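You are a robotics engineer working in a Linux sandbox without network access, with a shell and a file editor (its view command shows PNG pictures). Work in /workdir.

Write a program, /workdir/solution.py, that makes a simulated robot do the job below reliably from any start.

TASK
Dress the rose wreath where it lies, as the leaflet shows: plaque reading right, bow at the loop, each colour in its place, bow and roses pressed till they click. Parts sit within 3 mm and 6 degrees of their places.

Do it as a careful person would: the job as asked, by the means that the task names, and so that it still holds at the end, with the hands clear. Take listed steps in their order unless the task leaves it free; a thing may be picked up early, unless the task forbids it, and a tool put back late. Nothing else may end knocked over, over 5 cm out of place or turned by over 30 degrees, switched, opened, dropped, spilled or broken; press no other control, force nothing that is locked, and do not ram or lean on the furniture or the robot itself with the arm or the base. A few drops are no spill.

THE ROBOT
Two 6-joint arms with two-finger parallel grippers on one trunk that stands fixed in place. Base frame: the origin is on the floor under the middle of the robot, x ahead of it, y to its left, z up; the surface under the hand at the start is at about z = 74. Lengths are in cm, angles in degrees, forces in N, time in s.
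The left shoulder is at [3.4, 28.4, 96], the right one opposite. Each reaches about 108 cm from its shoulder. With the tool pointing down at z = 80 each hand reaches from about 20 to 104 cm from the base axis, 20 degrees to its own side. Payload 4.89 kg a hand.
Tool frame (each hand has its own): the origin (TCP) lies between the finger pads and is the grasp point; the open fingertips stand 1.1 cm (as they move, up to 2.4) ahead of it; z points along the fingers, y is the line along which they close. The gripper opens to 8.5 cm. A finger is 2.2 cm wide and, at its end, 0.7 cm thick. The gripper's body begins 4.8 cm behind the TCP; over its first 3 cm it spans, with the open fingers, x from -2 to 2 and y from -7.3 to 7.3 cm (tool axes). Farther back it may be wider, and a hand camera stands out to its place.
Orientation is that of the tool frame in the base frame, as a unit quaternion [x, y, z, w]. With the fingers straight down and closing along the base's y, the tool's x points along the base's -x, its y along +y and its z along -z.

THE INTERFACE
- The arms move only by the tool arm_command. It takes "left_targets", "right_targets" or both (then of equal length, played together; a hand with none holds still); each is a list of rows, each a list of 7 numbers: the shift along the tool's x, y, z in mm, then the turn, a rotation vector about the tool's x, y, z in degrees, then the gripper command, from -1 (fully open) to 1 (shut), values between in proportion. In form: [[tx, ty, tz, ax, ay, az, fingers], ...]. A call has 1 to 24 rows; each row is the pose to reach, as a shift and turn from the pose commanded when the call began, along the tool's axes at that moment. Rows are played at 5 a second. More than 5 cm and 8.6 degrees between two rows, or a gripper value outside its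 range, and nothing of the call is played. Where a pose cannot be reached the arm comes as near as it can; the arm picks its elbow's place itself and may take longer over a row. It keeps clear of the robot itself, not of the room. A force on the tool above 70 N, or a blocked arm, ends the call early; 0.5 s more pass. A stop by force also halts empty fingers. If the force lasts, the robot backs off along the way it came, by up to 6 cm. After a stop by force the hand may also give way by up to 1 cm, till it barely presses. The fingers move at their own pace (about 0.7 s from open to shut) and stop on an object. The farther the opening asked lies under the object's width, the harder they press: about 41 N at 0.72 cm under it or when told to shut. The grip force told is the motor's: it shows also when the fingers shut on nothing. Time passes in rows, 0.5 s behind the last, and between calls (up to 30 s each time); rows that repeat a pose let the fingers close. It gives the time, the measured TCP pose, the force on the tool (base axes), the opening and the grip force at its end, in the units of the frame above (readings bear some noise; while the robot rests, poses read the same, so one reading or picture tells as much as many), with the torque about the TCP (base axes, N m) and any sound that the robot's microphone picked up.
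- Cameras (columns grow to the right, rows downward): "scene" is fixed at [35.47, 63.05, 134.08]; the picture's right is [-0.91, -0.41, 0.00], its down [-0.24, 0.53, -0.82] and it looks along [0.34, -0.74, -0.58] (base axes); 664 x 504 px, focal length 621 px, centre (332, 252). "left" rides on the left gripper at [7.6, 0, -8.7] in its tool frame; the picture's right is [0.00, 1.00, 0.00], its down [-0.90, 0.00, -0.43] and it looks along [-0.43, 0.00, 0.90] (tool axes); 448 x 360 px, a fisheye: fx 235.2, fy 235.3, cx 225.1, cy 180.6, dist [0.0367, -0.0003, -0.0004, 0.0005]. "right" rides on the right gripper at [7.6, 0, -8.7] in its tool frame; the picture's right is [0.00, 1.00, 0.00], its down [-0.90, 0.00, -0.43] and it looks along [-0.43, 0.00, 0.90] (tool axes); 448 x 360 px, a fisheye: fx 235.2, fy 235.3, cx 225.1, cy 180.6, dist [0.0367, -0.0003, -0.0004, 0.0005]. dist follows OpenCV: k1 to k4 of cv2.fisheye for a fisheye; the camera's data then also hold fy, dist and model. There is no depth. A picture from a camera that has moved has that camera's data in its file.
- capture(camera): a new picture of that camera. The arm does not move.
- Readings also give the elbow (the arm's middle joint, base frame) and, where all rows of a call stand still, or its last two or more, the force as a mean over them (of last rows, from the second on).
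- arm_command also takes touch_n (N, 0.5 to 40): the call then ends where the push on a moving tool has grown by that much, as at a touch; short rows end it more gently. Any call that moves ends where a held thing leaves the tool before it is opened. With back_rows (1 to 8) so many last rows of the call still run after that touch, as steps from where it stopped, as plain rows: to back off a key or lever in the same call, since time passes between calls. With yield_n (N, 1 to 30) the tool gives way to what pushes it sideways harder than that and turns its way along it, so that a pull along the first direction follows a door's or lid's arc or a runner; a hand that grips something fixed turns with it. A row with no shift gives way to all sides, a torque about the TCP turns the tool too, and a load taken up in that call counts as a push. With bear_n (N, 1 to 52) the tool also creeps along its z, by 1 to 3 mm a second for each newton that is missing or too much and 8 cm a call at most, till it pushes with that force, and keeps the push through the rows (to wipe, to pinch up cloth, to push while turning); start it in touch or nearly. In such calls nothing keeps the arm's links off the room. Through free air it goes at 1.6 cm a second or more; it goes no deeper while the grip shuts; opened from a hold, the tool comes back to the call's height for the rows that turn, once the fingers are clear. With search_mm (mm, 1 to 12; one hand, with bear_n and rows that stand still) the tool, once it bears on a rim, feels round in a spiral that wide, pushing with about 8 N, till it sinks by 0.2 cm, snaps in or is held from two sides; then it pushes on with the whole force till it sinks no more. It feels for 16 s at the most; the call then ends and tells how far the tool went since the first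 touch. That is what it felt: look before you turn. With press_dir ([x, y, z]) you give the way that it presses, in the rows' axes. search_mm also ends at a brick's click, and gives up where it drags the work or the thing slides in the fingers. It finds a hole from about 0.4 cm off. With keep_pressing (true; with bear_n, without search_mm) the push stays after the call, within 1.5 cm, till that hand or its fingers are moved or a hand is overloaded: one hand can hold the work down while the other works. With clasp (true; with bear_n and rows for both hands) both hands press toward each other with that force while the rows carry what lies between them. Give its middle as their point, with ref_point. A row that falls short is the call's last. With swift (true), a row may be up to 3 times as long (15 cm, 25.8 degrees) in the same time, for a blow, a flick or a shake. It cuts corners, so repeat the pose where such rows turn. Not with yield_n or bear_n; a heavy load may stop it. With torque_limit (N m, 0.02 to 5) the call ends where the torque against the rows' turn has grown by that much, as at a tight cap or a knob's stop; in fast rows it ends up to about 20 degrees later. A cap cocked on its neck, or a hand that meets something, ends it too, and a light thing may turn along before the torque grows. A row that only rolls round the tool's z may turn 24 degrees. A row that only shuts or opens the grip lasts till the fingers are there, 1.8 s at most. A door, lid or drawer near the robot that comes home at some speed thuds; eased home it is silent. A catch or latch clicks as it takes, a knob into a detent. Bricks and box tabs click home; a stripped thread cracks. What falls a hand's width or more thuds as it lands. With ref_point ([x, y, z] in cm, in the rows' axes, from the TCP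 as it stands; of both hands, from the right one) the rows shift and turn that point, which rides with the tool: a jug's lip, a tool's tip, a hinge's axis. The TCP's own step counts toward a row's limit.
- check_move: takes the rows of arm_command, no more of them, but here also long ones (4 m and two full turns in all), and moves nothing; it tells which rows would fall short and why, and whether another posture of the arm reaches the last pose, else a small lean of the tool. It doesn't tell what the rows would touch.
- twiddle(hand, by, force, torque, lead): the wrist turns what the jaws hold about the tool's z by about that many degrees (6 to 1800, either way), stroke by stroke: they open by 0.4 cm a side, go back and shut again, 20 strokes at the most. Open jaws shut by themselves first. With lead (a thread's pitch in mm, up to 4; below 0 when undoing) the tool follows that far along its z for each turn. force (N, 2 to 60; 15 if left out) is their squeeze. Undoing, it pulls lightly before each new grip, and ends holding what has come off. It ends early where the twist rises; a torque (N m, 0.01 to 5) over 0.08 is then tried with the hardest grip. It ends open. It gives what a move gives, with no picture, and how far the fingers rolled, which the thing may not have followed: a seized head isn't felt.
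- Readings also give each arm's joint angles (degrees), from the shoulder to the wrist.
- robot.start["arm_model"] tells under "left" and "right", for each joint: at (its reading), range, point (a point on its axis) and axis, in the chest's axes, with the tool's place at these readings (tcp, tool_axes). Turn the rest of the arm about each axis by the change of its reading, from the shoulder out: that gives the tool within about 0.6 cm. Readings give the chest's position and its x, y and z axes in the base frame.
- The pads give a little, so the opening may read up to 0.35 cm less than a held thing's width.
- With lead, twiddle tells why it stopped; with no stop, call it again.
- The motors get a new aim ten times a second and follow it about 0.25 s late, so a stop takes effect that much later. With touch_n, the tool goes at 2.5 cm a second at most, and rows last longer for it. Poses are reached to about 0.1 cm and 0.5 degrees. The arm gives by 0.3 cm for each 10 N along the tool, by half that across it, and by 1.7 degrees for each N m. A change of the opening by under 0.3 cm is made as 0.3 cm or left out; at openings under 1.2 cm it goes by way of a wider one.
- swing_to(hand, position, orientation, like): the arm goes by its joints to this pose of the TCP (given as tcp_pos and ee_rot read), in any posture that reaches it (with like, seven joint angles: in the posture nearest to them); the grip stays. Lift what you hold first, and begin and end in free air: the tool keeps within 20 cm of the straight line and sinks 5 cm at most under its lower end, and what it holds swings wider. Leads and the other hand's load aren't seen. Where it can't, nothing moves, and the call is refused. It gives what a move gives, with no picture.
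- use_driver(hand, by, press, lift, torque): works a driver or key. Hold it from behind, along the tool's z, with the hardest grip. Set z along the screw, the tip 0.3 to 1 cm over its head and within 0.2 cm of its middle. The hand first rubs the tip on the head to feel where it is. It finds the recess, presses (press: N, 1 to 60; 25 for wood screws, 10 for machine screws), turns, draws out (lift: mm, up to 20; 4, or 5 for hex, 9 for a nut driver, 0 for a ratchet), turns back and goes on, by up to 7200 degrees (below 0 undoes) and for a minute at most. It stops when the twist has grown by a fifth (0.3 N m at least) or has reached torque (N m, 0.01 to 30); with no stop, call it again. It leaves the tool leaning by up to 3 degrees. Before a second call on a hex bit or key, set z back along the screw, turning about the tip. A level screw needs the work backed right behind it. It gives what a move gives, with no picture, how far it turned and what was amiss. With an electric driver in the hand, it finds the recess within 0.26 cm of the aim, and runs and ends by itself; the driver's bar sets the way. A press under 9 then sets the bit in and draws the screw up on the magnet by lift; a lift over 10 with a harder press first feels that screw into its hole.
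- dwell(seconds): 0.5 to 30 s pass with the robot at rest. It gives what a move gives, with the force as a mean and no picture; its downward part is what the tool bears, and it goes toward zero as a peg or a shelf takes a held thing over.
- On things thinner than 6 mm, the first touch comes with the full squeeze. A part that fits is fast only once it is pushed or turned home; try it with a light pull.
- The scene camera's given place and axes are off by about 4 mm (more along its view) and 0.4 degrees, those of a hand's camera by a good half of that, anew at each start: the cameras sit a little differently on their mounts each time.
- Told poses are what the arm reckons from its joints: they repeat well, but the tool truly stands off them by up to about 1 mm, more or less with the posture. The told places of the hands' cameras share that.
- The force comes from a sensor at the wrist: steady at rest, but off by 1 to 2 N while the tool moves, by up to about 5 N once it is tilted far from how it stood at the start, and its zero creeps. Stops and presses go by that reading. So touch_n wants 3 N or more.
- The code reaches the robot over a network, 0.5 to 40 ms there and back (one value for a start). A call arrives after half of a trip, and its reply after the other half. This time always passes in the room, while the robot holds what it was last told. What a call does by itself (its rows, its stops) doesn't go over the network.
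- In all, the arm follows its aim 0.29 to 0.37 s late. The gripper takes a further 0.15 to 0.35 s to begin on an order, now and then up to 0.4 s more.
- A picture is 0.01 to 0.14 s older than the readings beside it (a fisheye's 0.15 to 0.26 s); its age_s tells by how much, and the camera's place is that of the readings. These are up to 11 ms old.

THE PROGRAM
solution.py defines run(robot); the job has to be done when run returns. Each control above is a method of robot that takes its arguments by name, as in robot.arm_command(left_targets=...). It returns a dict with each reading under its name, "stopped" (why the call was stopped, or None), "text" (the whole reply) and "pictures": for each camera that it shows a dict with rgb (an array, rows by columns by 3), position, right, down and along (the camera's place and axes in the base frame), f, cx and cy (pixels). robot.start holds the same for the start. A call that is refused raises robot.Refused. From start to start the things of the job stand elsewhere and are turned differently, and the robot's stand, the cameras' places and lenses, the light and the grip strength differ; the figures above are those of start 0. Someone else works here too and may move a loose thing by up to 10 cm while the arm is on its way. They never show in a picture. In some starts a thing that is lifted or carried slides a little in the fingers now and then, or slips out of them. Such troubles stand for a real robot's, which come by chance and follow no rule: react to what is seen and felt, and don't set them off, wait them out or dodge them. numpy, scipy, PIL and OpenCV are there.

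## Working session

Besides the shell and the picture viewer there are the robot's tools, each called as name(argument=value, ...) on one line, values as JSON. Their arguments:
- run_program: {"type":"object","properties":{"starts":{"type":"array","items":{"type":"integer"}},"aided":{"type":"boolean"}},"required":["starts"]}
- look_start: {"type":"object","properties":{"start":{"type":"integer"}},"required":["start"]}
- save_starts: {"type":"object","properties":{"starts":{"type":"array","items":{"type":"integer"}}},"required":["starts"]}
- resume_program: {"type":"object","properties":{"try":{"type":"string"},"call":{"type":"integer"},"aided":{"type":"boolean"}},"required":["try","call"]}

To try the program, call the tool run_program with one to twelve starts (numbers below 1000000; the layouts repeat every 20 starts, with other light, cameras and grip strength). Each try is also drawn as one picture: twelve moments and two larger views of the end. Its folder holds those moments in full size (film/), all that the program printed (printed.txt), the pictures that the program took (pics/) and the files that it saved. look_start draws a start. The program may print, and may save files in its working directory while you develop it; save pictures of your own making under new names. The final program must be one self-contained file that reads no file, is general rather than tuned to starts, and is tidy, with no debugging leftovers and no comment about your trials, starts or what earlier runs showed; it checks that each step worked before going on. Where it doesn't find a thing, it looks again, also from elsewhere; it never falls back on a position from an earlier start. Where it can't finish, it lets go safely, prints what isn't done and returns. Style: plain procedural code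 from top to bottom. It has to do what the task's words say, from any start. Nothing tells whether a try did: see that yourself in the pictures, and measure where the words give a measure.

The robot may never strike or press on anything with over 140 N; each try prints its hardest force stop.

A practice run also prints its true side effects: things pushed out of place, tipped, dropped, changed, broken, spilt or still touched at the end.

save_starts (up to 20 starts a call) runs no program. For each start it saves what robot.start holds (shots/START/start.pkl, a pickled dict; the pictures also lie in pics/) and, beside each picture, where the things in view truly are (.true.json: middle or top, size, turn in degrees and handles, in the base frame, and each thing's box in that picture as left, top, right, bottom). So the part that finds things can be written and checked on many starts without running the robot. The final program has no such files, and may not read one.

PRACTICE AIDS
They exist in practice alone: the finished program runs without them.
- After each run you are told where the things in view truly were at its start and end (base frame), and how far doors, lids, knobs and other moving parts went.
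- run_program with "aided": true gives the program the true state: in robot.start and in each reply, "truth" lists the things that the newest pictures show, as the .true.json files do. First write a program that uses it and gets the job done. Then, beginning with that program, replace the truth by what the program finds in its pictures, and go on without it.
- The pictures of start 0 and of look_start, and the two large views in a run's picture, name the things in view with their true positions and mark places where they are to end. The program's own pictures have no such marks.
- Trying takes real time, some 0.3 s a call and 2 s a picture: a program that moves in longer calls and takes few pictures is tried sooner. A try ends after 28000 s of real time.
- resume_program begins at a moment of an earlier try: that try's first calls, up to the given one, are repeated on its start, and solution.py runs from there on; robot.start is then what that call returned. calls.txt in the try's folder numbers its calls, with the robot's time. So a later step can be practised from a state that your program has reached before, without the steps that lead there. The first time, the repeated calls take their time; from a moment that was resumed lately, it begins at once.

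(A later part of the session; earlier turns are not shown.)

```bash
cd /workdir/dev; cat job.py
```

```text
# ---------------------------------------------------------------- getting about and looking

RING_TOP = 76.2
SIGHT = np.array([-0.4307, 0, 0.9025])


def picture(hand):
    """A new picture of a hand's camera, with the pixels that its own gripper and its load leave free."""
    raw = call("capture", camera=hand)["pictures"][hand]
    pic = corrected(dict(raw, cast=state["cast"][hand]), state["fix"][hand])
    pic["free"] = np.ones(pic["rgb"].shape[:2], np.float32)
    (p, R), load = pose(hand), state["load"][hand]
    pieces = [box(*[np.linspace(*ends, 4) for ends in sides]) for sides in finger_boxes(state["now"][hand + "_opening"]) + [PALM]]
    for piece in pieces + ([part_points(*load)] if load else []):
        blank(pic["free"], pic, p + piece @ R.T)
    return pic


def travel(hand, goal, opening=None, settle=1, within=0.6):
    """Takes a hand to a goal in free air: straight where that way is clear, else higher up and nearer the robot."""
    points, around, step = hand_points(max(state["opening"][hand], opening or 0)), solids(hand), 4.5
    if state["load"][hand]:
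        points, opening, step = np.concatenate([points, part_points(*state["load"][hand])]), None, 2.5
    at, _, _ = route(hand, goal)
    if min(room(hand, p + points @ R.T, around, 0.6) for p, R in map(at, np.linspace(0.05, 0.95, 16))) < 0.3:
        for p, R in (pose(hand), goal):
            go({hand: (p + [-5, 0, 5], R)}, step=step, within=3)
    go({hand: goal}, None if opening is None else {hand: opening}, step, settle, within)


def within_reach(hand, p, R):
    """The pose, drawn towards the shoulder as far as the arm and the leaflet need."""
    points = hand_points(8.5)
    for _ in range(20):
        if strain(hand, p, R) < np.inf and room(hand, p + points @ R.T, np.array(FIXTURE)) > 1:
            break
        p = p + 1.5 * unit([30 - p[0], state["ring"][hand][1] + 30 * SIDE[hand] - p[1], 0])
    return p, R


def stand_aside(hand):
    goal = parking(hand), DOWN
    if miss({hand: goal}) > 1:
        travel(hand, goal, 1.5)


def look_round(hand, target, distance, zenith):
    """Pictures of a place from three sides, at this angle from overhead."""
    stand_aside(OTHER[hand])
    pics, azimuths = [], (-70, 0, 70) if pose(hand)[1][1, 0] > 0 else (70, 0, -70)
    for azimuth in azimuths:
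        R = turn(UP, azimuth) @ turn([0, 1, 0], 25.5 - zenith) @ DOWN
        travel(hand, within_reach(hand, target - R @ (distance * SIGHT + CAMERA_AT), R), 8.5, settle=3, within=8)
        pics.append(picture(hand))
    return pics


def find_ring(pics):
    """Finds the ring, feels how high it lies, and learns from its holes how each hand's camera sits on its mount."""
    middle = rough_ring(pics, RING_TOP)
    for x in (60, 75, 48):
        if middle is None:
            go({hand: (np.array([x, 18 * SIDE[hand], 108]), DOWN) for hand in HANDS}, settle=2)
            middle = rough_ring([picture(hand) for hand in HANDS], RING_TOP)
    if middle is None:
        raise GiveUp("the ring is not found")
    state["ring"] = {hand: np.r_[middle, 0] for hand in HANDS}
    for hand in HANDS:
        for distance in (20, 24, 17):
            pics = look_round(hand, middle, distance, 40)
            ring, _, error = fit_ring(pics, match_ring(pics, middle))
            if error < 1.0:
                break
        else:
            raise GiveUp("the ring's holes are not found")
        ring[2] += np.clip(press_top(hand, ring[:3], [3]), -0.5, 0.5)
        state["ring"][hand], fix, _ = fit_ring(pics, ring)
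        state["fix"][hand], middle = fix, ring[:3]
        state["cast"][hand] = colour_cast([corrected(pic["raw"], fix) for pic in pics], ring)


def note_parts(pics, middle, half):
    """Brings the list of loose parts up to date within a square round a place.
    Till the plaque is in, wood that belongs to nothing else may be the plaque."""
    ring = state["ring"]["left"]
    state["loose"] = [(kind, p) for kind, p in state["loose"] if np.abs(p - middle)[:2].max() > half - 2]
    placed = [(SLOTS[slot][0], seated("left", slot)) for slot in state["done"]]
    for kind, p in spot_parts(pics, np.r_[middle[:2], ring[2]], half, placed):
        known = [(other, place[0]) for other, place in placed] + state["loose"]
        x, y, _ = (p - ring[:3]) @ turn(UP, ring[3])
        likely = TABLE_FRONT < x < LEAFLET_FOOT + 0.5 and abs(y) < 62 and np.abs(p - middle)[:2].max() < half - 1
        if kind == "wood":
            kind = "plaque"
            likely = likely and 0 not in state["done"] and abs(y) < 35 and not on_holder(p) and all(apart(p, q) > 2 for _, q in known)
        if likely and all(other != kind or apart(p, q) > 1.4 * PARTS[kind]["radius"] for other, q in known):
            state["loose"].append((kind, p))


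def find_parts(kind):
    """Looks over the board and, as long as no loose part of this kind shows, over the table round it."""
    middle, pics = state["ring"]["left"][:3], []
    for spots in (((2, 23), (-18, 20)), ((-8, 15), (-30, 16)), ((-22, 42), (2, 42))):
        for x, y in spots:
            go({hand: within_reach(hand, middle + [x + 7.6, y * SIDE[hand], 19], DOWN) for hand in HANDS},
               {hand: 8.5 for hand in HANDS}, settle=2, within=3)
            pics += [picture(hand) for hand in HANDS]
        state["loose"] = []
        note_parts(pics, middle, 42 if len(pics) < 12 else 62)
        if any(snags(p) < 2 for p in loose_ones(kind)):
            break
    return bool(loose_ones(kind))


def study(hand, kind, guess):
    """The place and axes of the part of this kind that lies near the guess. It leaves the list of loose parts."""
    pics = look_round(hand, np.r_[guess[:2], state["ring"][hand][2] - 0.5], 17, (40, 40, 30, 47)[snags(guess) % 4])
    note_parts(pics, guess, 10)
    away = [apart(p, guess) if other == kind else np.inf for other, p in state["loose"]]
    if min(away, default=np.inf) > 3:
        raise Trouble("the part is not where it was")
    for pic, slot in itertools.product(pics, state["done"]):
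        if SLOTS[slot][0] == kind:
            blank(pic["free"], pic, part_points(kind, seated(hand, slot)))
    (p, R), quality = fit_part(pics, kind, state["loose"].pop(int(np.argmin(away)))[1])
    if quality < 0.55:
        raise Trouble("the part is not made out")
    if PARTS[kind]["round"]:
        R = turn(UP, np.degrees(np.arctan2(R[1, 2], R[0, 2]))) @ turn([0, 1, 0], angle(R[:, 2], UP))
    return p, R


def is_there(pic, kind, place):
    """Whether the picture shows the part at this place, as far as the place can be seen."""
    view = window(pic, place[0] + PARTS[kind]["middle"] * place[1][:, 2], PARTS[kind]["radius"] + 1.3, 0.06)
    prepare([view], kind)
    alike, visible = likeness(view, kind, place)
    return alike > 0.55 or visible < 0.2


def seated(hand, slot):
    ring = state["ring"][hand]
    return on_ring(ring, SLOTS[slot][1]), turn(UP, ring[3])


def twist(hand, slot, place):
    """By how many degrees a part at this place is turned from how it should sit in the slot."""
    return 0 if PARTS[SLOTS[slot][0]]["round"] else rotvec(place[1] @ seated(hand, slot)[1].T)[2]


def is_in(hand, slot, place):
    """Whether a part at this place stands in the slot's holes."""
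    off = place[0] - seated(hand, slot)[0]
    return (np.linalg.norm(off[:2]) < 0.45 and off[2] < 0.65 and angle(place[1][:, 2], UP) < 15
            and (SLOTS[slot][0] != "plaque" or abs(twist(hand, slot, place)) < 8))


# ---------------------------------------------------------------- handling

HOPS = [(0, 0, 0)] + list(circle(0.17, 0, 6))


def feel_down(hand, goal, step):
    """Lowers the hand to its goal or to the first touch, and tells how far above the goal it is."""
    move({hand: goal}, step=step, settle=0 if step < 0.2 else 2, touch_n=3 if step < 0.2 else 4)
    return pose(hand)[0][2] - goal[0][2]


def press(hand, force):
    """Presses straight down and eases off again."""
    down = [float(v) for v in -pose(hand)[1][2]]
    for push, rows in ((force, 5), (1, 3)):
        call("arm_command", **{hand + "_targets": [row(hand)] * rows}, bear_n=push, press_dir=down)


def rise(hand, height):
    p, R = pose(hand)
    go({hand: (p + height * UP, R)}, step=1.5, settle=0, within=3)


def press_top(hand, top, forces):
    """Presses on a top with the shut fingers, harder till it clicks, and tells how much higher it is than thought."""
    p, R = top + tip_ahead(0) * UP, swing(pose(hand)[1][:, 2], -UP) @ pose(hand)[1]
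    if strain(hand, p, R) > 0.5:
        R = turn([0, 1, 0], -12) @ DOWN
        p = top - tip_ahead(0) * R[:, 2] + 0.2 * UP
    travel(hand, (p + 2.5 * UP, R), 0.0, settle=4)
    short = feel_down(hand, (p - 0.4 * UP, R), 0.18) - 0.4
    for force in forces:
        if short < 0.9 and "snap" not in state["heard"]:
            press(hand, force)
            short = pose(hand)[0][2] - p[2]
    rise(hand, 4)
    return short


def holds(hand):
    return state["load"][hand] is not None and state["now"][hand + "_opening"] > state["opening"][hand] + 0.08


def let_go(hand, back=0.0):
    """Opens the fingers a little and draws them away, first along their own line if so asked, then upwards."""
    set_opening(hand, min(8.5, state["now"][hand + "_opening"] + 1.1))
    state["load"][hand] = None
    if back:
        p, R = pose(hand)
        go({hand: (p - back * R[:, 2], R)}, step=1.0, settle=0, within=3)
    rise(hand, 5 - back / 2)


def take(hand, kind, place, grip, goal, held):
    """Closes the fingers on a part, and notes how it sits in them."""
    p, R = goal
    state["tried"].append(goal)
    travel(hand, (p + 4.5 * UP, R), grip["gape"], settle=3)
    if not is_there(picture(hand), kind, place):
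        raise Trouble("the part has moved")
    if feel_down(hand, (p - grip["deeper"] * UP, R), 0.3) > 0.5 + grip["deeper"]:
        raise Trouble("something is in the fingers' way")
    if state["now"]["stopped"]:
        rise(hand, max(0.2, tip_ahead(grip["width"]) - tip_ahead(grip["gape"]) + 0.05))
    off, at_rest = R.T @ (p - pose(hand)[0]), state["now"][hand + "_wrist_force"]
    state["load"][hand] = kind, (held[0] + off * [1, 0, 1], held[1])
    for opening in grip["steps"]:
        reply = set_opening(hand, opening)
        if reply[hand + "_grip_force"] > (3.5 if opening < grip["width"] - 0.2 else 6) and holds(hand):
            break
        if grip["deeper"] and apart(reply[hand + "_wrist_force"], at_rest) > 7:
            state["load"][hand] = None
            raise Trouble("a finger pushes on something fixed")
    if not holds(hand):
        raise Trouble("the fingers closed on nothing")
    if abs(state["now"][hand + "_opening"] - grip["width"]) > 0.6:
        raise Trouble("the part sits wrongly in the fingers")


def stir(hand, kind, place):
    """Nudges a part that has not let itself be taken, so that it comes to lie differently."""
    middle, around, options = place[0] + PARTS[kind]["middle"] * place[1][:, 2], solids(hand), []
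    for heading, height in itertools.product(range(0, 360, 30), (-0.2, 0.3, 0.8)):
        R = turn(UP, heading % 180 - 90) @ DOWN
        way = turn(UP, heading)[:, 0]
        edge = middle + way * ((part_points(kind, place) - middle) @ way).min() + (height + tip_ahead(0)) * UP
        ends = edge - 1.6 * way, edge + 0.2 * way
        gap = min(room(hand, p + hand_points(0) @ R.T, around) for p in ends)
        if gap > 0.15:
            options.append((height + max(0, 1 - gap) + strain(hand, edge, R), ends, R))
    if options:
        _, (first, last), R = min(options, key=lambda option: option[0])
        travel(hand, (first + 4.5 * UP, R), 0.0, settle=4)
        short = feel_down(hand, (first, R), 0.3)
        move({hand: (last + short * UP, R)}, step=0.15, touch_n=3)
        rise(hand, 5)
    raise Trouble("the part lies badly")


def free_spot(spots, enough):
    """The first of the spots that is far enough from the loose parts, else the freest."""
    return max(spots, key=lambda spot: min([enough] + [apart(p, spot) for _, p in state["loose"]]))


def inspect(hand):
    """Shows the held part's pegs to the other hand's camera from several sides, over bare table, and notes how it sits."""
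    kind, held = state["load"][hand]
    ring, viewer, shots = state["ring"][hand], OTHER[hand], []
    behind = free_spot([np.array([ring[0] + x, y + 10 * SIDE[hand], ring[2]]) for y in (0, -5, 5) for x in (-25, -29, -22)], 7)
    spot, sight = behind + [0, -10 * SIDE[hand], 5], turn([1, 0, 0], 55 * SIDE[hand]) @ DOWN
    tips = held[0] - PARTS[kind]["peg_length"] * held[1][:, 2]
    try:
        for roll in (-130, -30, 120)[::1 if pose(hand)[1][1, 0] < 0 else -1] + (40, -80):
            R = turn([1, 0, 0], -35 * SIDE[hand]) @ DOWN @ turn(UP, roll)
            askew = np.clip(90 - angle(R @ held[1][:, 2], sight[:, 2]), -10, 10)
            R = turn([1, 0, 0], askew * SIDE[hand]) @ R
            if shots:
                go({hand: (spot - R @ tips, R)}, settle=3)
            else:
                travel(hand, (spot - R @ tips, R), settle=0)
                travel(viewer, (spot - sight @ (12.5 * UP + CAMERA_AT), sight), settle=3)
            shots.append((picture(viewer), pose(hand)))
            found = fit_held(kind, held, shots) if len(shots) > 2 else None
            if found:
                state["load"][hand] = kind, found
                return
        raise Trouble("the held part's pegs are not made out")
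    finally:
        stand_aside(viewer)


def ring_now(hand, slot):
    """The ring's place as its open holes show it just now, those near the slot counting most; None if none shows."""
    pic, ring, sights = picture(hand), state["ring"][hand], []
    for hole in HOLES:
        if all(np.linalg.norm(hole - SLOTS[done][1]) > 2.5 for done in state["done"]):
            uv = hole_pixel(pic, on_ring(ring, hole), 0.7)
            if uv is not None and sample(cv2.erode(pic["free"], np.ones((9, 9))), uv[None, None])[0, 0] > 0.5:
                sights.append((hole, uv, 0.4 + 0.25 * np.linalg.norm(hole - SLOTS[slot][1])))

    def misfit(x):
        return np.r_[np.ravel([(project(pic, on_ring(ring + x, hole)) - uv) / spread for hole, uv, spread in sights]),
                     x / [1, 1, 0.001, 0.7]]
    return ring + least_squares(misfit, np.zeros(4), loss="soft_l1").x if sights else None


def insert(hand, slot, grip, hops):
    """Sets the held part's pegs into their holes and presses it home; where they stand on the wood, it hops round.
    Tells whether they went in."""
    kind, held = state["load"][hand]
    _, goal = plan_seat(hand, slot, held, grip)
    if goal is None:
        raise Trouble("the part cannot be brought to its place as it is held")
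    (p, R), was, length = goal, state["ring"][hand], PARTS[kind]["peg_length"]
    for back in ((0, 0, -6.5), (-3, 0, -8), (2, 2, -9)):
        travel(hand, (p + R @ back, R), settle=3)
        now = ring_now(hand, slot)
        if now is not None:
            spin = turn(UP, now[3] - was[3])
            p, R = now[:3] + spin @ (p - was[:3]), spin @ R
            break
    for hop in hops:
        above = {hand: (p + hop + (length + 0.45) * UP, R)}
        go(above, step=2, settle=3)
        if miss(above) > 0.05:
            go(above, settle=2)
        if not holds(hand):
            raise Trouble("the part has slipped out")
        feel_down(hand, (p + hop, R), 0.12)
        press(hand, 8)
        if "snap" in state["heard"] or pose(hand)[0][2] - p[2] < 0.5 * length:
            return True
    rise(hand, 4)
    return False


def straighten(hand, slot):
    """The bow can turn on its one peg: looks at it, and turns it square if it is not."""
    home = seated(hand, slot)
    for _ in range(3):
        place = study(hand, "bow", home[0])
        if not is_in(hand, slot, place):
            raise Trouble("the bow is not in its place")
        if abs(twist(hand, slot, place)) < 2.5:
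            return
        place = home[0], turn(UP, twist(hand, slot, place)) @ home[1]
        _, plan = plan_grasp(hand, "bow", place, slot)
        if plan is None:
            break
        take(hand, "bow", place, *plan)
        go({hand: tool_pose(home, plan[2])}, settle=3)
        press(hand, 8)
        let_go(hand)
    raise Trouble("the bow does not sit square")


def secure(hand, slot):
    """Presses a part that stands in its holes till it clicks, unless it has, and checks that it sits right."""
    kind, home = SLOTS[slot][0], seated(hand, slot)
    if "snap" not in state["heard"]:
        if abs(press_top(hand, home[0] + PARTS[kind]["top"] * UP, [6] if kind == "plaque" else [10, 17])) > 0.35:
            raise Trouble("the part is not down in its place")
    if kind == "bow":
        straighten(hand, slot)
    elif not (is_in(hand, slot, study(hand, kind, home[0])) if kind == "plaque" else is_there(picture(hand), kind, home)):
        raise Trouble("the part does not sit right in its place")
    state["done"].append(slot)


def lay_down(hand):
    """Lays the held part on the bare table, no more tilted than it lies by itself, and with room all round."""
    kind, held = state["load"][hand]
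    ring, around, options = state["ring"][hand], solids(hand), []
    points, load = hand_points(state["opening"][hand], min(8.5, state["opening"][hand] + 1.5)), part_points(kind, held)
    spot = free_spot([np.array([ring[0] - 24, ring[1] / 2 + y * SIDE[hand], ring[2] - 2.2]) for y in (10, 18, 2, 26, -6)], 9)
    for lean, yaw in itertools.product(range(-63, 64, 7), range(0, 360, 15)):
        R = turn([1, 0, 0], lean) @ turn(UP, yaw) @ DOWN
        up = R @ held[1][:, 2]
        bottom = (load @ R.T)[:, 2].min()
        fall = max(0, 0.3 + bottom - (points @ R.T)[:, 2].min())
        p = np.r_[(spot - R @ held[0])[:2], spot[2] + fall - bottom]
        if room(hand, p + points @ R.T, around) > 0.5:
            options.append(((lean / 60) ** 2 + max(0, angle(up, UP) - PARTS[kind]["lies_at"]) / 10 + abs(up[0]) + fall, p, R))
    options = [(cost + strain(hand, p, R), p, R) for cost, p, R in sorted(options, key=lambda option: option[0])[:30]]
    if not options:
        raise Trouble("there is no room to lay the part down")
    _, p, R = min(options, key=lambda option: option[0])
    travel(hand, (p + 4 * UP, R))
    feel_down(hand, (p - 0.2 * UP, R), 0.3)
    let_go(hand, 4)
    state["loose"].append((kind, spot + 1.5 * UP))


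def dress(slots):
    """Brings one loose part to one of these slots or, if it lies awkwardly, to where it can be taken better."""
    slot, guess, hands = assign(slots)
    kind = SLOTS[slot][0]
    state["heard"] = ""
    state["snags"].append(guess)
    for hand in hands:
        place = study(hand, kind, guess)
        for other in slots:
            if is_in(hand, other, place):
                return secure(hand, other)
        if snags(guess) % 4 == 0:
            stir(hand, kind, place)
        cost, plan = plan_grasp(hand, kind, place, slot)
        direct = cost < (4 if guess[0] < state["ring"][hand][0] - 20 else 2.3) + 0.5 * max(0, state["detours"] - 1)
        if not direct:
            other_cost, other = plan_grasp(hand, kind, place)
            direct = cost < min(other_cost, 4)
            plan = plan if direct else other
        if plan:
            break
    else:
        raise Trouble("the part cannot be gripped where it lies")
    take(hand, kind, place, *plan)
    rise(hand, 4)
    state["snags"].pop()
    state["detours"] = 0 if direct else state["detours"] + 1
    if not direct:
        return lay_down(hand)
    for hops in (HOPS[:1], HOPS, HOPS):
        inspect(hand)
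        if insert(hand, slot, plan[0], hops):
            let_go(hand)
            return secure(hand, slot)
    raise Trouble("the peg does not find its hole")


def free_hands():
    """After a mishap: gets both hands clear and puts down what is still held."""
    for hand in HANDS:
        if not holds(hand):
            state["load"][hand] = None
        if pose(hand)[0][2] < state["ring"][hand][2] + 5:
            if not holds(hand):
                set_opening(hand, min(8.5, max(state["now"][hand + "_opening"], state["opening"][hand] + 1)))
            p, R = pose(hand)
            move({hand: (p + 5 * UP, R)}, step=1.5)
    for hand in HANDS:
        if holds(hand):
            stand_aside(OTHER[hand])
            lay_down(hand)


def fill(kind):
    """Fills all the slots of one kind, looking afresh after each mishap."""
    all_well = True
    for _ in range(30):
        slots = [slot for slot, (other, _) in enumerate(SLOTS) if other == kind and slot not in state["done"]]
        try:
            free_hands()
            if not slots or not (all_well and loose_ones(kind) or find_parts(kind)):
                return
            dress(slots)
            all_well = True
        except Trouble as trouble:
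            print(f"{kind}: {trouble}; looking again")
            all_well = False


def look_over():
    """Looks the wreath over, and strikes from the list of what is done all that no longer sits right."""
    hand = "left" if state["ring"]["left"][1] > 0 else "right"
    free_hands()
    pics = look_round(hand, on_ring(state["ring"][hand], [2, 0, 0]), 21, 28)
    for slot in list(state["done"]):
        kind, home = SLOTS[slot][0], seated(hand, slot)
        right = sum(is_there(pic, kind, home) for pic in pics) > 1
        if right and not PARTS[kind]["round"]:
            place, _ = fit_part(pics, kind, home[0])
            right = is_in(hand, slot, place) and abs(twist(hand, slot, place)) < 4
        if not right:
            state["done"].remove(slot)


def withdraw():
    """Lays down what is still held, if need be just where it is, and takes both hands back to where they began."""
    state["calls"] = 0
    for hand in HANDS:
        try:
            free_hands()
        except Trouble:
            if holds(hand):
                p, R = pose(hand)
                feel_down(hand, (np.r_[p[:2], state["ring"][hand][2] - 1], R), 0.4)
                let_go(hand)
    for hand in HANDS:
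        stand_aside(hand)
    go(state["home"], within=3)


def run(robot):
    begin(robot)
    try:
        find_ring([corrected(pic, np.zeros(6)) for pic in robot.start["pictures"].values()])
        for _ in range(3):
            if len(state["done"]) < len(SLOTS):
                for kind in ("plaque", "bow", "pink", "yellow", "purple"):
                    fill(kind)
                look_over()
    except (GiveUp, Trouble, robot.Refused) as reason:
        print("stopped:", reason)
    try:
        if state["ring"]:
            withdraw()
    except (GiveUp, Trouble, robot.Refused) as reason:
        print("the hands are not back:", reason)
    missing = [kind for slot, (kind, _) in enumerate(SLOTS) if slot not in state["done"]]
    print("not done: " + ", ".join(missing) if missing else "the wreath is dressed")
```

```bash
cd /workdir/dev; cat vision.py parts.py
```

```text
# ---------------------------------------------------------------- cameras

def corrected(raw, fix):
    """A picture with its camera's place and axes, put right by the mount's error (shift, turn)."""
    axes = np.array([raw["right"], raw["down"], raw["along"]]).T
    return dict(raw, raw=raw, at=raw["position"] + axes @ fix[:3],
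                axes=axes @ Rot.from_rotvec(fix[3:], degrees=True).as_matrix())


def project(pic, points):
    d = (np.asarray(points) - pic["at"]) @ pic["axes"]
    side = np.hypot(d[..., 0], d[..., 1]) + 1e-9
    off = np.arctan2(side, d[..., 2])
    if "dist" in pic:
        scale = off * np.polyval([*pic["dist"][::-1], 1.0], off * off) / side
    else:
        scale = np.tan(np.minimum(off, 1.5)) / side
    return d[..., :2] * scale[..., None] * [pic["f"], pic.get("fy", pic["f"])] + [pic["cx"], pic["cy"]]


def sample(image, uv):
    uv = uv.astype(np.float32)
    return cv2.remap(image, uv[..., 0], uv[..., 1], cv2.INTER_LINEAR)


def level_grid(middle, half, cell):
    """Points of a level square round the middle; rows run along x, columns along y."""
    steps = np.arange(-round(half / cell), round(half / cell) + 1) * cell
    x, y = np.meshgrid(steps, steps, indexing="ij")
    return np.asarray(middle) + np.stack([x, y, 0 * x], -1)


def blur(image, sigma):
    return cv2.GaussianBlur(image.astype(np.float32), (0, 0), sigma)


def log_grey(pic):
    return np.log(pic["rgb"].astype(np.float32).mean(2) + 12)


# ---------------------------------------------------------------- the ring

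HOLES = np.array([[7.5 * np.cos(a), -7.5 * np.sin(a), 0] for a in np.radians(40 * np.arange(9))]
                 + [[0, 2.4, 0], [0, -2.4, 0]])


def on_ring(ring, points):
    """Base-frame places of points given in the ring's frame: x to the loop, z = 0 on its top."""
    return np.asarray(points, float) @ turn(UP, ring[3]).T + ring[:3]


def rough_ring(pics, top):
    """The ring's middle: a light band with green leaves round a dark inside. None if it isn't seen."""
    grid = level_grid([65, 0, top], 50, 0.4)
    r = np.linalg.norm(level_grid([0, 0, 0], 12, 0.4), axis=-1)
    band, inside, outside = [(m / m.sum()).astype(np.float32) for m in
                             ((r > 5.8) & (r < 9), r < 4.6, (r > 10.2) & (r < 11.5))]
    total = 0
    for pic in pics:
        uv = project(pic, grid)
        rgb = np.log(sample(pic["rgb"], uv).astype(np.float32) + 12)
        green = np.minimum(rgb[..., 1] - rgb[..., 0], rgb[..., 1] - rgb[..., 2])
        grey = np.maximum(rgb.mean(2), np.log(50))
        light = np.minimum(cv2.filter2D(grey, -1, band - inside), cv2.filter2D(grey, -1, band - outside))
        leaves = cv2.filter2D(np.clip(green - blur(green, 8), 0, 0.2), -1, band)
        total = total + np.maximum(light, 0) * leaves
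    best = np.unravel_index(np.argmax(total), total.shape)
    return grid[best] if total[best] > 0.003 else None


def darkness(pic, grid):
    """How much each grid point looks like a small dark hole with light wood all round it."""
    grey = sample(log_grey(pic), project(pic, grid))
    soft = blur(grey, 1.0)
    around = [np.roll(soft, (round(5.5 * np.cos(a)), round(5.5 * np.sin(a))), (0, 1)) for a in np.arange(12) * np.pi / 6]
    return np.clip(np.min(around, 0) - soft, 0, 0.8)


def match_ring(pics, middle):
    """The ring's place and turn, from the pattern of its holes."""
    grid = level_grid(middle, 12, 0.1)
    dark = blur(sum(cv2.dilate(darkness(pic, grid), np.ones((5, 5), np.uint8)) for pic in pics), 1.5) / len(pics)
    best = (-1, None)
    for yaw in np.arange(-180, 180, 1.0):
        cells = np.round(HOLES @ turn(UP, yaw).T * 10).astype(int) + 120
        score = sum(dark[i - 30:i + 31, j - 30:j + 31] for i, j, _ in cells) / len(HOLES)
        i, j = np.unravel_index(np.argmax(score), score.shape)
        if score[i, j] > best[0]:
            best = (score[i, j], np.r_[grid[i + 90, j + 90], yaw])
    return best[1]


def hole_pixel(pic, place, reach):
    """Where the hole near this place lies in the picture; None if it isn't plainly seen."""
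    grid = level_grid(place, 1.6, 0.1)
    dark = darkness(pic, grid) * (np.linalg.norm(grid - place, axis=-1) <= reach)
    if dark.max() < 0.3:
        return None
    spot = grid[np.unravel_index(np.argmax(blur(dark, 1.0)), dark.shape)]
    for _ in range(2):
        grid = level_grid(spot, 0.6, 0.04)
        grey = sample(pic["rgb"].astype(np.float32).mean(2), project(pic, grid))
        r = np.linalg.norm(grid - spot, axis=-1)
        light = np.median(grey[(r > 0.45) & (r < 0.6)])
        weight = np.clip((light - grey) / (light - grey[r < 0.3].min() + 1e-6), 0.25, 0.6) - 0.25
        weight *= r < 0.45
        spot = np.tensordot(weight, grid, 2) / max(weight.sum(), 1e-9)
    return project(pic, spot) if 0.12 < np.count_nonzero(weight) * 0.04 ** 2 < 0.5 else None


def fit_ring(pics, ring):
    """Fits the ring's place and turn, at its given height, and the camera's mount to the holes in the pictures."""
    x = np.r_[ring, np.zeros(6)]
    for reach in (0.9, 0.4):
        sights = [(pic["raw"], hole, hole_pixel(corrected(pic["raw"], x[4:]), on_ring(x[:4], hole), reach))
                  for pic in pics for hole in HOLES]
        sights = [sight for sight in sights if sight[2] is not None]
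        if len(sights) < len(HOLES):
            return ring, np.zeros(6), np.inf

        def misfit(x):
            errors = [project(corrected(raw, x[4:]), on_ring(x[:4], hole)) - uv for raw, hole, uv in sights]
            return np.r_[np.ravel(errors), 100 * (x[2] - ring[2]), x[4:]]
        fit = least_squares(misfit, x, loss="soft_l1", f_scale=0.7)
        x = fit.x
    return x[:4], x[4:], np.sqrt(np.mean(fit.fun ** 2))


# ---------------------------------------------------------------- colours

# Each material's range of log(R/G), log(B/G), with grey half way between the ring's white and the board's blue.
TINTS = {"board": [(-0.15, 0.11), (-0.02, 0.02)], "white": [(0.02, -0.01), (0.10, -0.12)],
         "wood": [(0.17, -0.23), (0.50, -0.85)], "leaf": [(-0.02, -0.22), (-0.09, -0.85)],
         "yellow": [(0.11, -0.29), (0.35, -1.20)], "pink": [(0.25, 0.08), (1.10, 0.35)],
         "purple": [(0.15, 0.22), (0.55, 0.85)], "plaque": [(0.09, 0.14), (0.15, 0.05)],
         "bow": [(-0.38, 0.00), (-1.30, -0.03)]}


def tint(rgb):
    light = np.log(rgb.astype(np.float32) + 6)
    return light[..., ::2] - light[..., 1:2]


def colour_cast(pics, ring):
    """The tint that a camera gives to grey, taken from the ring's face and the board round it."""
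    white = np.concatenate([HOLES[:9] * f for f in (0.8, 0.88, 1.12, 1.2)])
    board = np.concatenate([HOLES[1:9] * f - 1.4 * UP for f in (1.45, 1.5, 1.55)])
    middles = []
    for points in (white, board):
        rgb = np.concatenate([sample(blur(pic["rgb"], 1), project(pic, on_ring(ring, points))[None])[0] for pic in pics])
        middles.append(np.median(tint(rgb[rgb.mean(1) > 45]), 0))
    return np.mean(middles, 0)


def materials(rgb, cast):
    """For each material, how likely each pixel is to show it. The plaque is dark; wood is redder than the table's shadows."""
    rgb = blur(rgb, 0.7)
    seen = tint(rgb) - cast
    noise = 0.022 + 1.5 / (rgb.mean(2) + 6)
    odds = {}
    for name, (a, b) in TINTS.items():
        line = np.subtract(b, a)
        along = np.clip((seen - a) @ line / (line @ line), 0, 1)
        odds[name] = (1 + (((seen - a - along[..., None] * line) ** 2).sum(2) / noise ** 2) / 6) ** -4
    odds["plaque"] *= np.clip((200 - rgb.mean(2)) / 40, 0, 1)
    total = sum(odds.values())
    shade = np.clip(np.log(np.percentile(rgb.mean(2) + 6, 85) / (rgb.mean(2) + 6)), 0, 1.5)
    odds["wood"] *= np.clip((seen[..., 0] - 0.085 * shade - 0.115) / 0.04, 0, 1)
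    lit = np.clip((rgb.max(2) - 22) / 14, 0, 1)
    return {name: (lit * v / total).astype(np.float32) for name, v in odds.items()} | {"lit": lit}


# ---------------------------------------------------------------- the parts
# A part's frame: the origin in the middle of its underside, z up, x towards the loop once it is in place.

def circle(radius, z, count=12, y=0.0):
    a = np.arange(count) * 2 * np.pi / count
    return np.c_[radius * np.cos(a), radius * np.sin(a) + y, np.full(count, z)]


def box(xs, ys, zs):
    return np.array([(x, y, z) for x in xs for y in ys for z in zs], float)


def peg(length, y=0.0):
    return np.concatenate([circle(0.25, 0, 8, y), circle(0.25, 0.1 - length, 8, y), circle(0.17, -length, 8, y)])


def rose_shape():
    head = [circle(r, z) for r, z in ((0.7, 0.05), (1.3, 0.4), (1.72, 0.95), (1.45, 1.4), (0.7, 1.72))]
    return [np.concatenate(head)]


def bow_shape():
    band = [(0.4, 0.62), (1.7, 0.22), (2.35, 0.2), (2.6, 0.68), (2.35, 1.16), (1.7, 1.14), (0.4, 0.72)]
    edges = [box(np.array([-1, 1]) * (0.22 + 0.3 * y), [y], [z]) for y, z in band]
    half = [np.concatenate(pair) for pair in zip(edges, edges[1:])]
    half += [np.array([(-0.3, 0.0, 0), (-0.1, 0.45, 0), (-2.5, 1.35, 0), tip]) for tip in ((-2.7, 2.15, 0), (-3.2, 0.95, 0))]
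    return half + [piece * [1, -1, 1] for piece in half] + [box((-0.5, 0.5), (-0.42, 0.42), (0.1, 1.15))]


def plaque_outline(z, inset=0.0):
    corner = circle(1.15 - inset, z, 16)
    return np.concatenate([corner + shift for shift in box((-0.65, 0.65), (-2.8, 2.8), [0])])


# "body" shows the colour that the part goes by, "wood" is the rest of it.
ROSE = dict(body=rose_shape(), wood=[peg(1.0), circle(0.8, 0)], pegs=[0.0], peg_length=1.0, middle=0.9, top=1.8,
            lies_at=51, radius=1.75, blob=0.9, round=True)
BOW = dict(body=bow_shape(), wood=[peg(1.0)], pegs=[0.0], peg_length=1.0, middle=0.6, top=1.2,
           lies_at=58, radius=3.2, blob=1.0, round=False)
PLAQUE = dict(body=[plaque_outline(0.6)], wood=[np.r_[plaque_outline(0), plaque_outline(0.6)], peg(0.8, 2.4), peg(0.8, -2.4)],
              pegs=[2.4, -2.4], peg_length=0.8, middle=0.5, top=0.6, lies_at=27, radius=4.1, blob=1.5, round=False)
PARTS = {"pink": ROSE, "yellow": ROSE, "purple": ROSE, "bow": BOW, "plaque": PLAQUE}
for shape in PARTS.values():
    shape["outward"] = [np.array([unit(v) for v in piece - piece.mean(0)]) for piece in shape["body"]]

# What is printed in white on the plaque: a border, and a word whose characters here stand for 0.1 by 0.2 cm.
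BORDER = np.r_[box((-1.54, 1.54), np.linspace(-2.8, 2.8, 20), [0.6]), box(np.linspace(-0.7, 0.7, 8), (-3.7, 3.7), [0.6])]
WORD = ["     +####+++##+                                                  ",
        "   ####+     +##                                                  ",
        " +###        ###        +++#+        +###                         ",
        "+##+   +++  +###    +      ##+      +###                          ",
        "###     +#+ ###   ###+     ##+      ##+   ++                     +",
        "##+     +# +##   ####      ## +#+++##+ +##+++##+++  +++++ +#+ +##+",
        "+##+  +++ +##   ####      ##++#+  ##+ +##   ##+ +++++ +#+ ++ +#+  ",
        "  ++++    ##+ +####    +###  ##  +##++###  +##   +##  ++ +#  ##   ",
        "         +##++#+ +#++####+    ++   +   +++                        ",
        "          +#+                                                     "]

PALM = ((-2.0, 2.0), (-7.4, 7.4), (-9.0, -4.8))


def finger_boxes(opening):
    """The fingers as boxes in the tool's frame: tip, pad with its back, and knuckle."""
    w, tip = opening / 2, tip_ahead(opening)
    half = [((-1.1, 1.1), (w, w + 0.7), (tip - 0.7, tip)), ((-1.1, 1.1), (w, w + 1.45), (tip - 4.2, tip - 0.7)),
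            ((-2.0, 2.0), (w, w + 3.4), (tip - 6.5, tip - 4.2))]
    return half + [(xs, (-ys[0], -ys[1]), zs) for xs, ys, zs in half]


def part_points(kind, place):
    """The corners of a part."""
    return place[0] + np.concatenate(PARTS[kind]["body"] + PARTS[kind]["wood"]) @ place[1].T


def blank(image, pic, corners):
    """Clears the pixels that a convex thing covers in the picture."""
    cv2.fillConvexPoly(image, cv2.convexHull(np.round(project(pic, corners)).astype(np.int32)), 0)


def window(pic, middle, half, cell):
    """A cut-out round a place as a pinhole camera would see it, with what each pixel is made of."""
    reach = np.linalg.norm(middle - pic["at"])
    axes = swing(pic["axes"][:, 2], middle - pic["at"]) @ pic["axes"]
    flat = level_grid([0, 0, reach], half, cell).transpose(1, 0, 2)
    uv = project(pic, pic["at"] + flat @ axes.T)
    rgb = sample(pic["rgb"], uv)
    lens = np.array([[reach / cell, 0, len(flat) // 2], [0, reach / cell, len(flat) // 2], [0, 0, 1]]) @ axes.T
    view = dict(rgb=rgb, lens=lens, at=pic["at"], **materials(rgb, pic["cast"]))
    view["free"] = view["lit"] * sample(pic["free"], uv)
    return view


def pixels(view, points):
    h = (points - view["at"]) @ view["lens"].T
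    return h[:, :2] / h[:, 2:]


def silhouette(view, pieces):
    """The pixels that convex pieces cover in a cut-out."""
    mask = np.zeros(view["rgb"].shape[:2], np.uint8)
    if pieces:
        corners = np.round(16 * pixels(view, np.concatenate(pieces))).astype(np.int32)
        first = 0
        for piece in pieces:
            cv2.fillConvexPoly(mask, cv2.convexHull(corners[first:first + len(piece)]), 1, cv2.LINE_8, 4)
            first += len(piece)
    return mask


def climb(score, start, spread, rounds, crowd=20):
    """Seeks the highest score near a start by a shrinking random search."""
    random = np.random.default_rng(0)
    middle, spread = np.array(start, float), np.array(spread, float)
    best = (score(middle), middle)
    for _ in range(rounds):
        tries = middle + spread * random.standard_normal((crowd, len(middle)))
        scores = np.array([score(x) for x in tries])
        good = tries[np.argsort(-scores)[:crowd // 4]]
        spread = 0.6 * spread + 0.4 * np.sqrt(((good - middle) ** 2).mean(0))
        middle = good.mean(0)
        best = max(best, (scores.max(), good[0]), (score(middle), middle), key=lambda pair: pair[0])
    return best


def nudged(kind, place, x):
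    """A part's place shifted by x[:3] and turned about its middle by x[3:6] degrees."""
    p, R = place
    middle = PARTS[kind]["middle"]
    R1 = R @ cv2.Rodrigues(np.radians(x[3:6]))[0]
    return p + x[:3] + middle * (R[:, 2] - R1[:, 2]), R1


def disc(width):
    return cv2.getStructuringElement(cv2.MORPH_ELLIPSE, (width, width))


def greener(rgb, petals):
    """How plainly each pixel is both greener and darker than the petals."""
    red, grey = tint(blur(rgb, 1))[..., 0], rgb.mean(2)
    return np.clip((np.median(red[petals]) - red) / 0.04 - 0.7, 0, 1) * (grey < np.median(grey[petals]))


def white_lines(rgb):
    return cv2.morphologyEx(np.log(blur(rgb.mean(2), 0.7) + 12), cv2.MORPH_TOPHAT, disc(11))


def prepare(views, kind):
    """Adds to each cut-out what its pixels say for and against the part's face, body, wood and underside.
    Other parts may hide it, and broad wood may lie behind a peg, so these say nothing."""
    for view in views:
        body, wood, leaf = view[kind], view["wood"], view["leaf"]
        free = view["free"] * (1 - sum(view[other] for other in ("pink", "purple", "bow") if other != kind))
        broad = cv2.morphologyEx(blur(wood, 1.5), cv2.MORPH_OPEN, disc(17))
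        calyx, unsure = leaf, 0
        if kind == "plaque":
            body, broad = cv2.morphologyEx(body, cv2.MORPH_CLOSE, disc(9)), 0
            view["for border"] = view["free"] * np.minimum(blur(white_lines(view["rgb"]), 1.3), 0.25) * cv2.dilate(body, disc(5))
        if kind == "yellow" and body.max() > 0.5:
            calyx = leaf + body * greener(view["rgb"], body > 0.5)
            body, unsure = body + leaf - calyx, wood - broad
        view["for face"] = free * (2 * body + unsure - 1)
        view["for body"] = view["for face"] + free * PARTS[kind]["round"] * 1.5 * calyx
        view["for wood"] = free * (2 * (wood + view["yellow"] + (kind != "plaque") * leaf) - broad - 1)
        view["for underside"] = free * (2 * (wood + calyx) + view["yellow"] * (1 - calyx) - broad - 1) - view["for body"]


def outlines(view, kind, place, swell=0.0):
    """The pixels of the part's body and of its wood, and how squarely its face is seen. Swell allows for blurred colours."""
    (p, R), part = place, PARTS[kind]
    facing = unit(view["at"] - p - part["middle"] * R[:, 2]) @ R[:, 2]
    body = [p + (piece + swell * outward) @ R.T for piece, outward in zip(part["body"], part["outward"])]
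    return (silhouette(view, [] if kind == "plaque" and facing < 0 else body) > 0,
            silhouette(view, [p + piece @ R.T for piece in part["wood"]]) > 0, facing)


def agreement(views, kind, place, swell=0.0):
    """How well the part at this place explains the cut-outs, in pixels."""
    total = 0.0
    for view in views:
        body, wood, facing = outlines(view, kind, place, swell)
        total += view["for face" if facing > 0.5 else "for body"][body].sum() + view["for wood"][wood & ~body].sum()
        if facing < 0:
            total += view["for underside"][wood & body].sum()
        elif kind == "plaque":
            total += 120 * facing * sample(view["for border"], pixels(view, place[0] + BORDER @ place[1].T)[None]).sum()
    return total


def likeness(view, kind, place):
    """The share of the part's visible outline that has the part's colours, and the share that is visible."""
    body, wood, facing = outlines(view, kind, place)
    mask, votes = (body, view["for body"]) if facing > 0.15 else (body | wood, np.maximum(view["for body"], view["for wood"]))
    seen = view["free"][mask].sum()
    return 0.5 + 0.5 * votes[mask].sum() / max(seen, 1), seen / max(mask.sum(), 1)


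def blob_middle(pics, colours, guess, radius):
    """The place where the lines of sight to these colours meet."""
    for _ in range(3):
        A, b = 0.02 * np.eye(3), 0.02 * guess
        for pic in pics:
            view = window(pic, guess, radius + 1.5, 0.12)
            weight = cv2.erode(sum(view[colour] for colour in colours) * view["free"], np.ones((2, 2), np.uint8))
            rows, columns = np.indices(weight.shape)
            weight = weight * (np.hypot(rows - len(rows) // 2, columns - len(rows) // 2) < (radius + 1.2) / 0.12)
            if weight.sum() > 25:
                ray = unit(np.linalg.solve(view["lens"], [(weight * columns).sum(), (weight * rows).sum(), weight.sum()]))
                across = np.eye(3) - np.outer(ray, ray)
                A, b = A + across, b + across @ pic["at"]
        guess = np.linalg.solve(A, b)
    return guess


def attitudes(kind, tilts):
    """A spread of ways in which the part may lie, within this range of tilts."""
    count = 80 if PARTS[kind]["round"] else 60
    z = 1 - (np.arange(count) + 0.5) * 2 / count
    ups = np.c_[np.sqrt(1 - z * z) * np.cos(2.4 * np.arange(count)), np.sqrt(1 - z * z) * np.sin(2.4 * np.arange(count)), z]
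    yaws = [0] if PARTS[kind]["round"] else np.arange(0, 360 if kind == "bow" else 180, 20)
    return [swing(UP, up) @ turn(UP, yaw) for up in ups if tilts[0] <= angle(up, UP) <= tilts[1] for yaw in yaws]


def fit_shape(pics, kind, guess, colours, tilts):
    """The part's place and axes from pictures taken from several sides, and how well they fit (0 to 1).
    A part that seems nearly level is taken to be level."""
    part = PARTS[kind]
    middle = blob_middle(pics, colours, guess, part["radius"])
    views = [window(pic, middle, part["radius"] + 1.3, 0.06) for pic in pics]
    prepare(views, kind)
    heart = np.array([-0.65 if kind == "bow" else 0, 0, part["middle"]])
    places = [(middle - R @ heart, R) for R in attitudes(kind, tilts)]
    places.sort(key=lambda place: -agreement(views, kind, place))
    spin = 0 if part["round"] else 1
    results = []
    for place in places:
        if len(results) < 5 and all(unlike(kind, place[1], R) > 35 for _, _, R in results):
            score, x = climb(lambda x: agreement(views, kind, nudged(kind, place, x)), np.zeros(6),
                             [0.2, 0.2, 0.2, 9, 9, 9 * spin], 9, 16)
            results.append((score * (1 + 0.04 * place[1][2, 2]), nudged(kind, place, x), place[1]))
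    place = max(results, key=lambda result: result[0])[1]
    _, x = climb(lambda x: agreement(views, kind, nudged(kind, place, x), x[6]), np.zeros(7),
                 [0.1, 0.1, 0.15, 4, 4, 3 * spin, 0.06], 25, 24)
    place = nudged(kind, place, x)
    up = place[1][:, 2]
    if abs(up[2]) > (0.9 if part["round"] else 0.993):
        level = swing(up, np.sign(up[2]) * UP) @ place[1]
        place = place[0] + part["middle"] * (up - level[:, 2]), level
        _, x = climb(lambda x: agreement(views, kind, nudged(kind, place, x), x[6]), np.zeros(7),
                     [0.12, 0.12, 0.12, 0, 0, 1.5 * spin, 0.06], 15)
        place = nudged(kind, place, x)
    return place, np.median([likeness(view, kind, place)[0] for view in views])


def fit_part(pics, kind, guess):
    """As fit_shape. The plaque is sought by its face first, then by its wood too, and its x goes to the top of its word."""
    if kind != "plaque":
        return fit_shape(pics, kind, guess, [kind], (0, 180))
    fit = fit_shape(pics, kind, guess, ["plaque"], (0, 78))
    if max(reading(pics, fit[0])) < 0.5:
        fit = max(fit, fit_shape(pics, kind, guess, ["plaque", "wood"], (70, 180)), key=lambda option: option[1])
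    (p, R), quality = fit
    return (p, R @ turn(UP, 180 * np.argmax(reading(pics, (p, R))))), quality


def unlike(kind, A, B):
    return angle(A[:, 2], B[:, 2]) if PARTS[kind]["round"] else np.linalg.norm(rotvec(A.T @ B))


def reading(pics, place):
    """How well the plaque at this place shows its word upright and how well upside down (0 to 1)."""
    p, R = place
    face = box(np.linspace(1.5, -1.5, 61), np.linspace(3.7, -3.7, 149), [0.6]).reshape(61, 149, 3)
    word = blur(cv2.resize(np.float32([[" +#".index(c) for c in line] for line in WORD]), None, fx=2, fy=4), 1.5)
    inks = [blur(white_lines(sample(pic["rgb"], project(pic, p + face @ R.T))), 1) for pic in pics]
    return [np.mean([cv2.matchTemplate(ink[::way, ::way].copy(), word, cv2.TM_CCOEFF_NORMED).max() for ink in inks])
            for way in (1, -1)]
```

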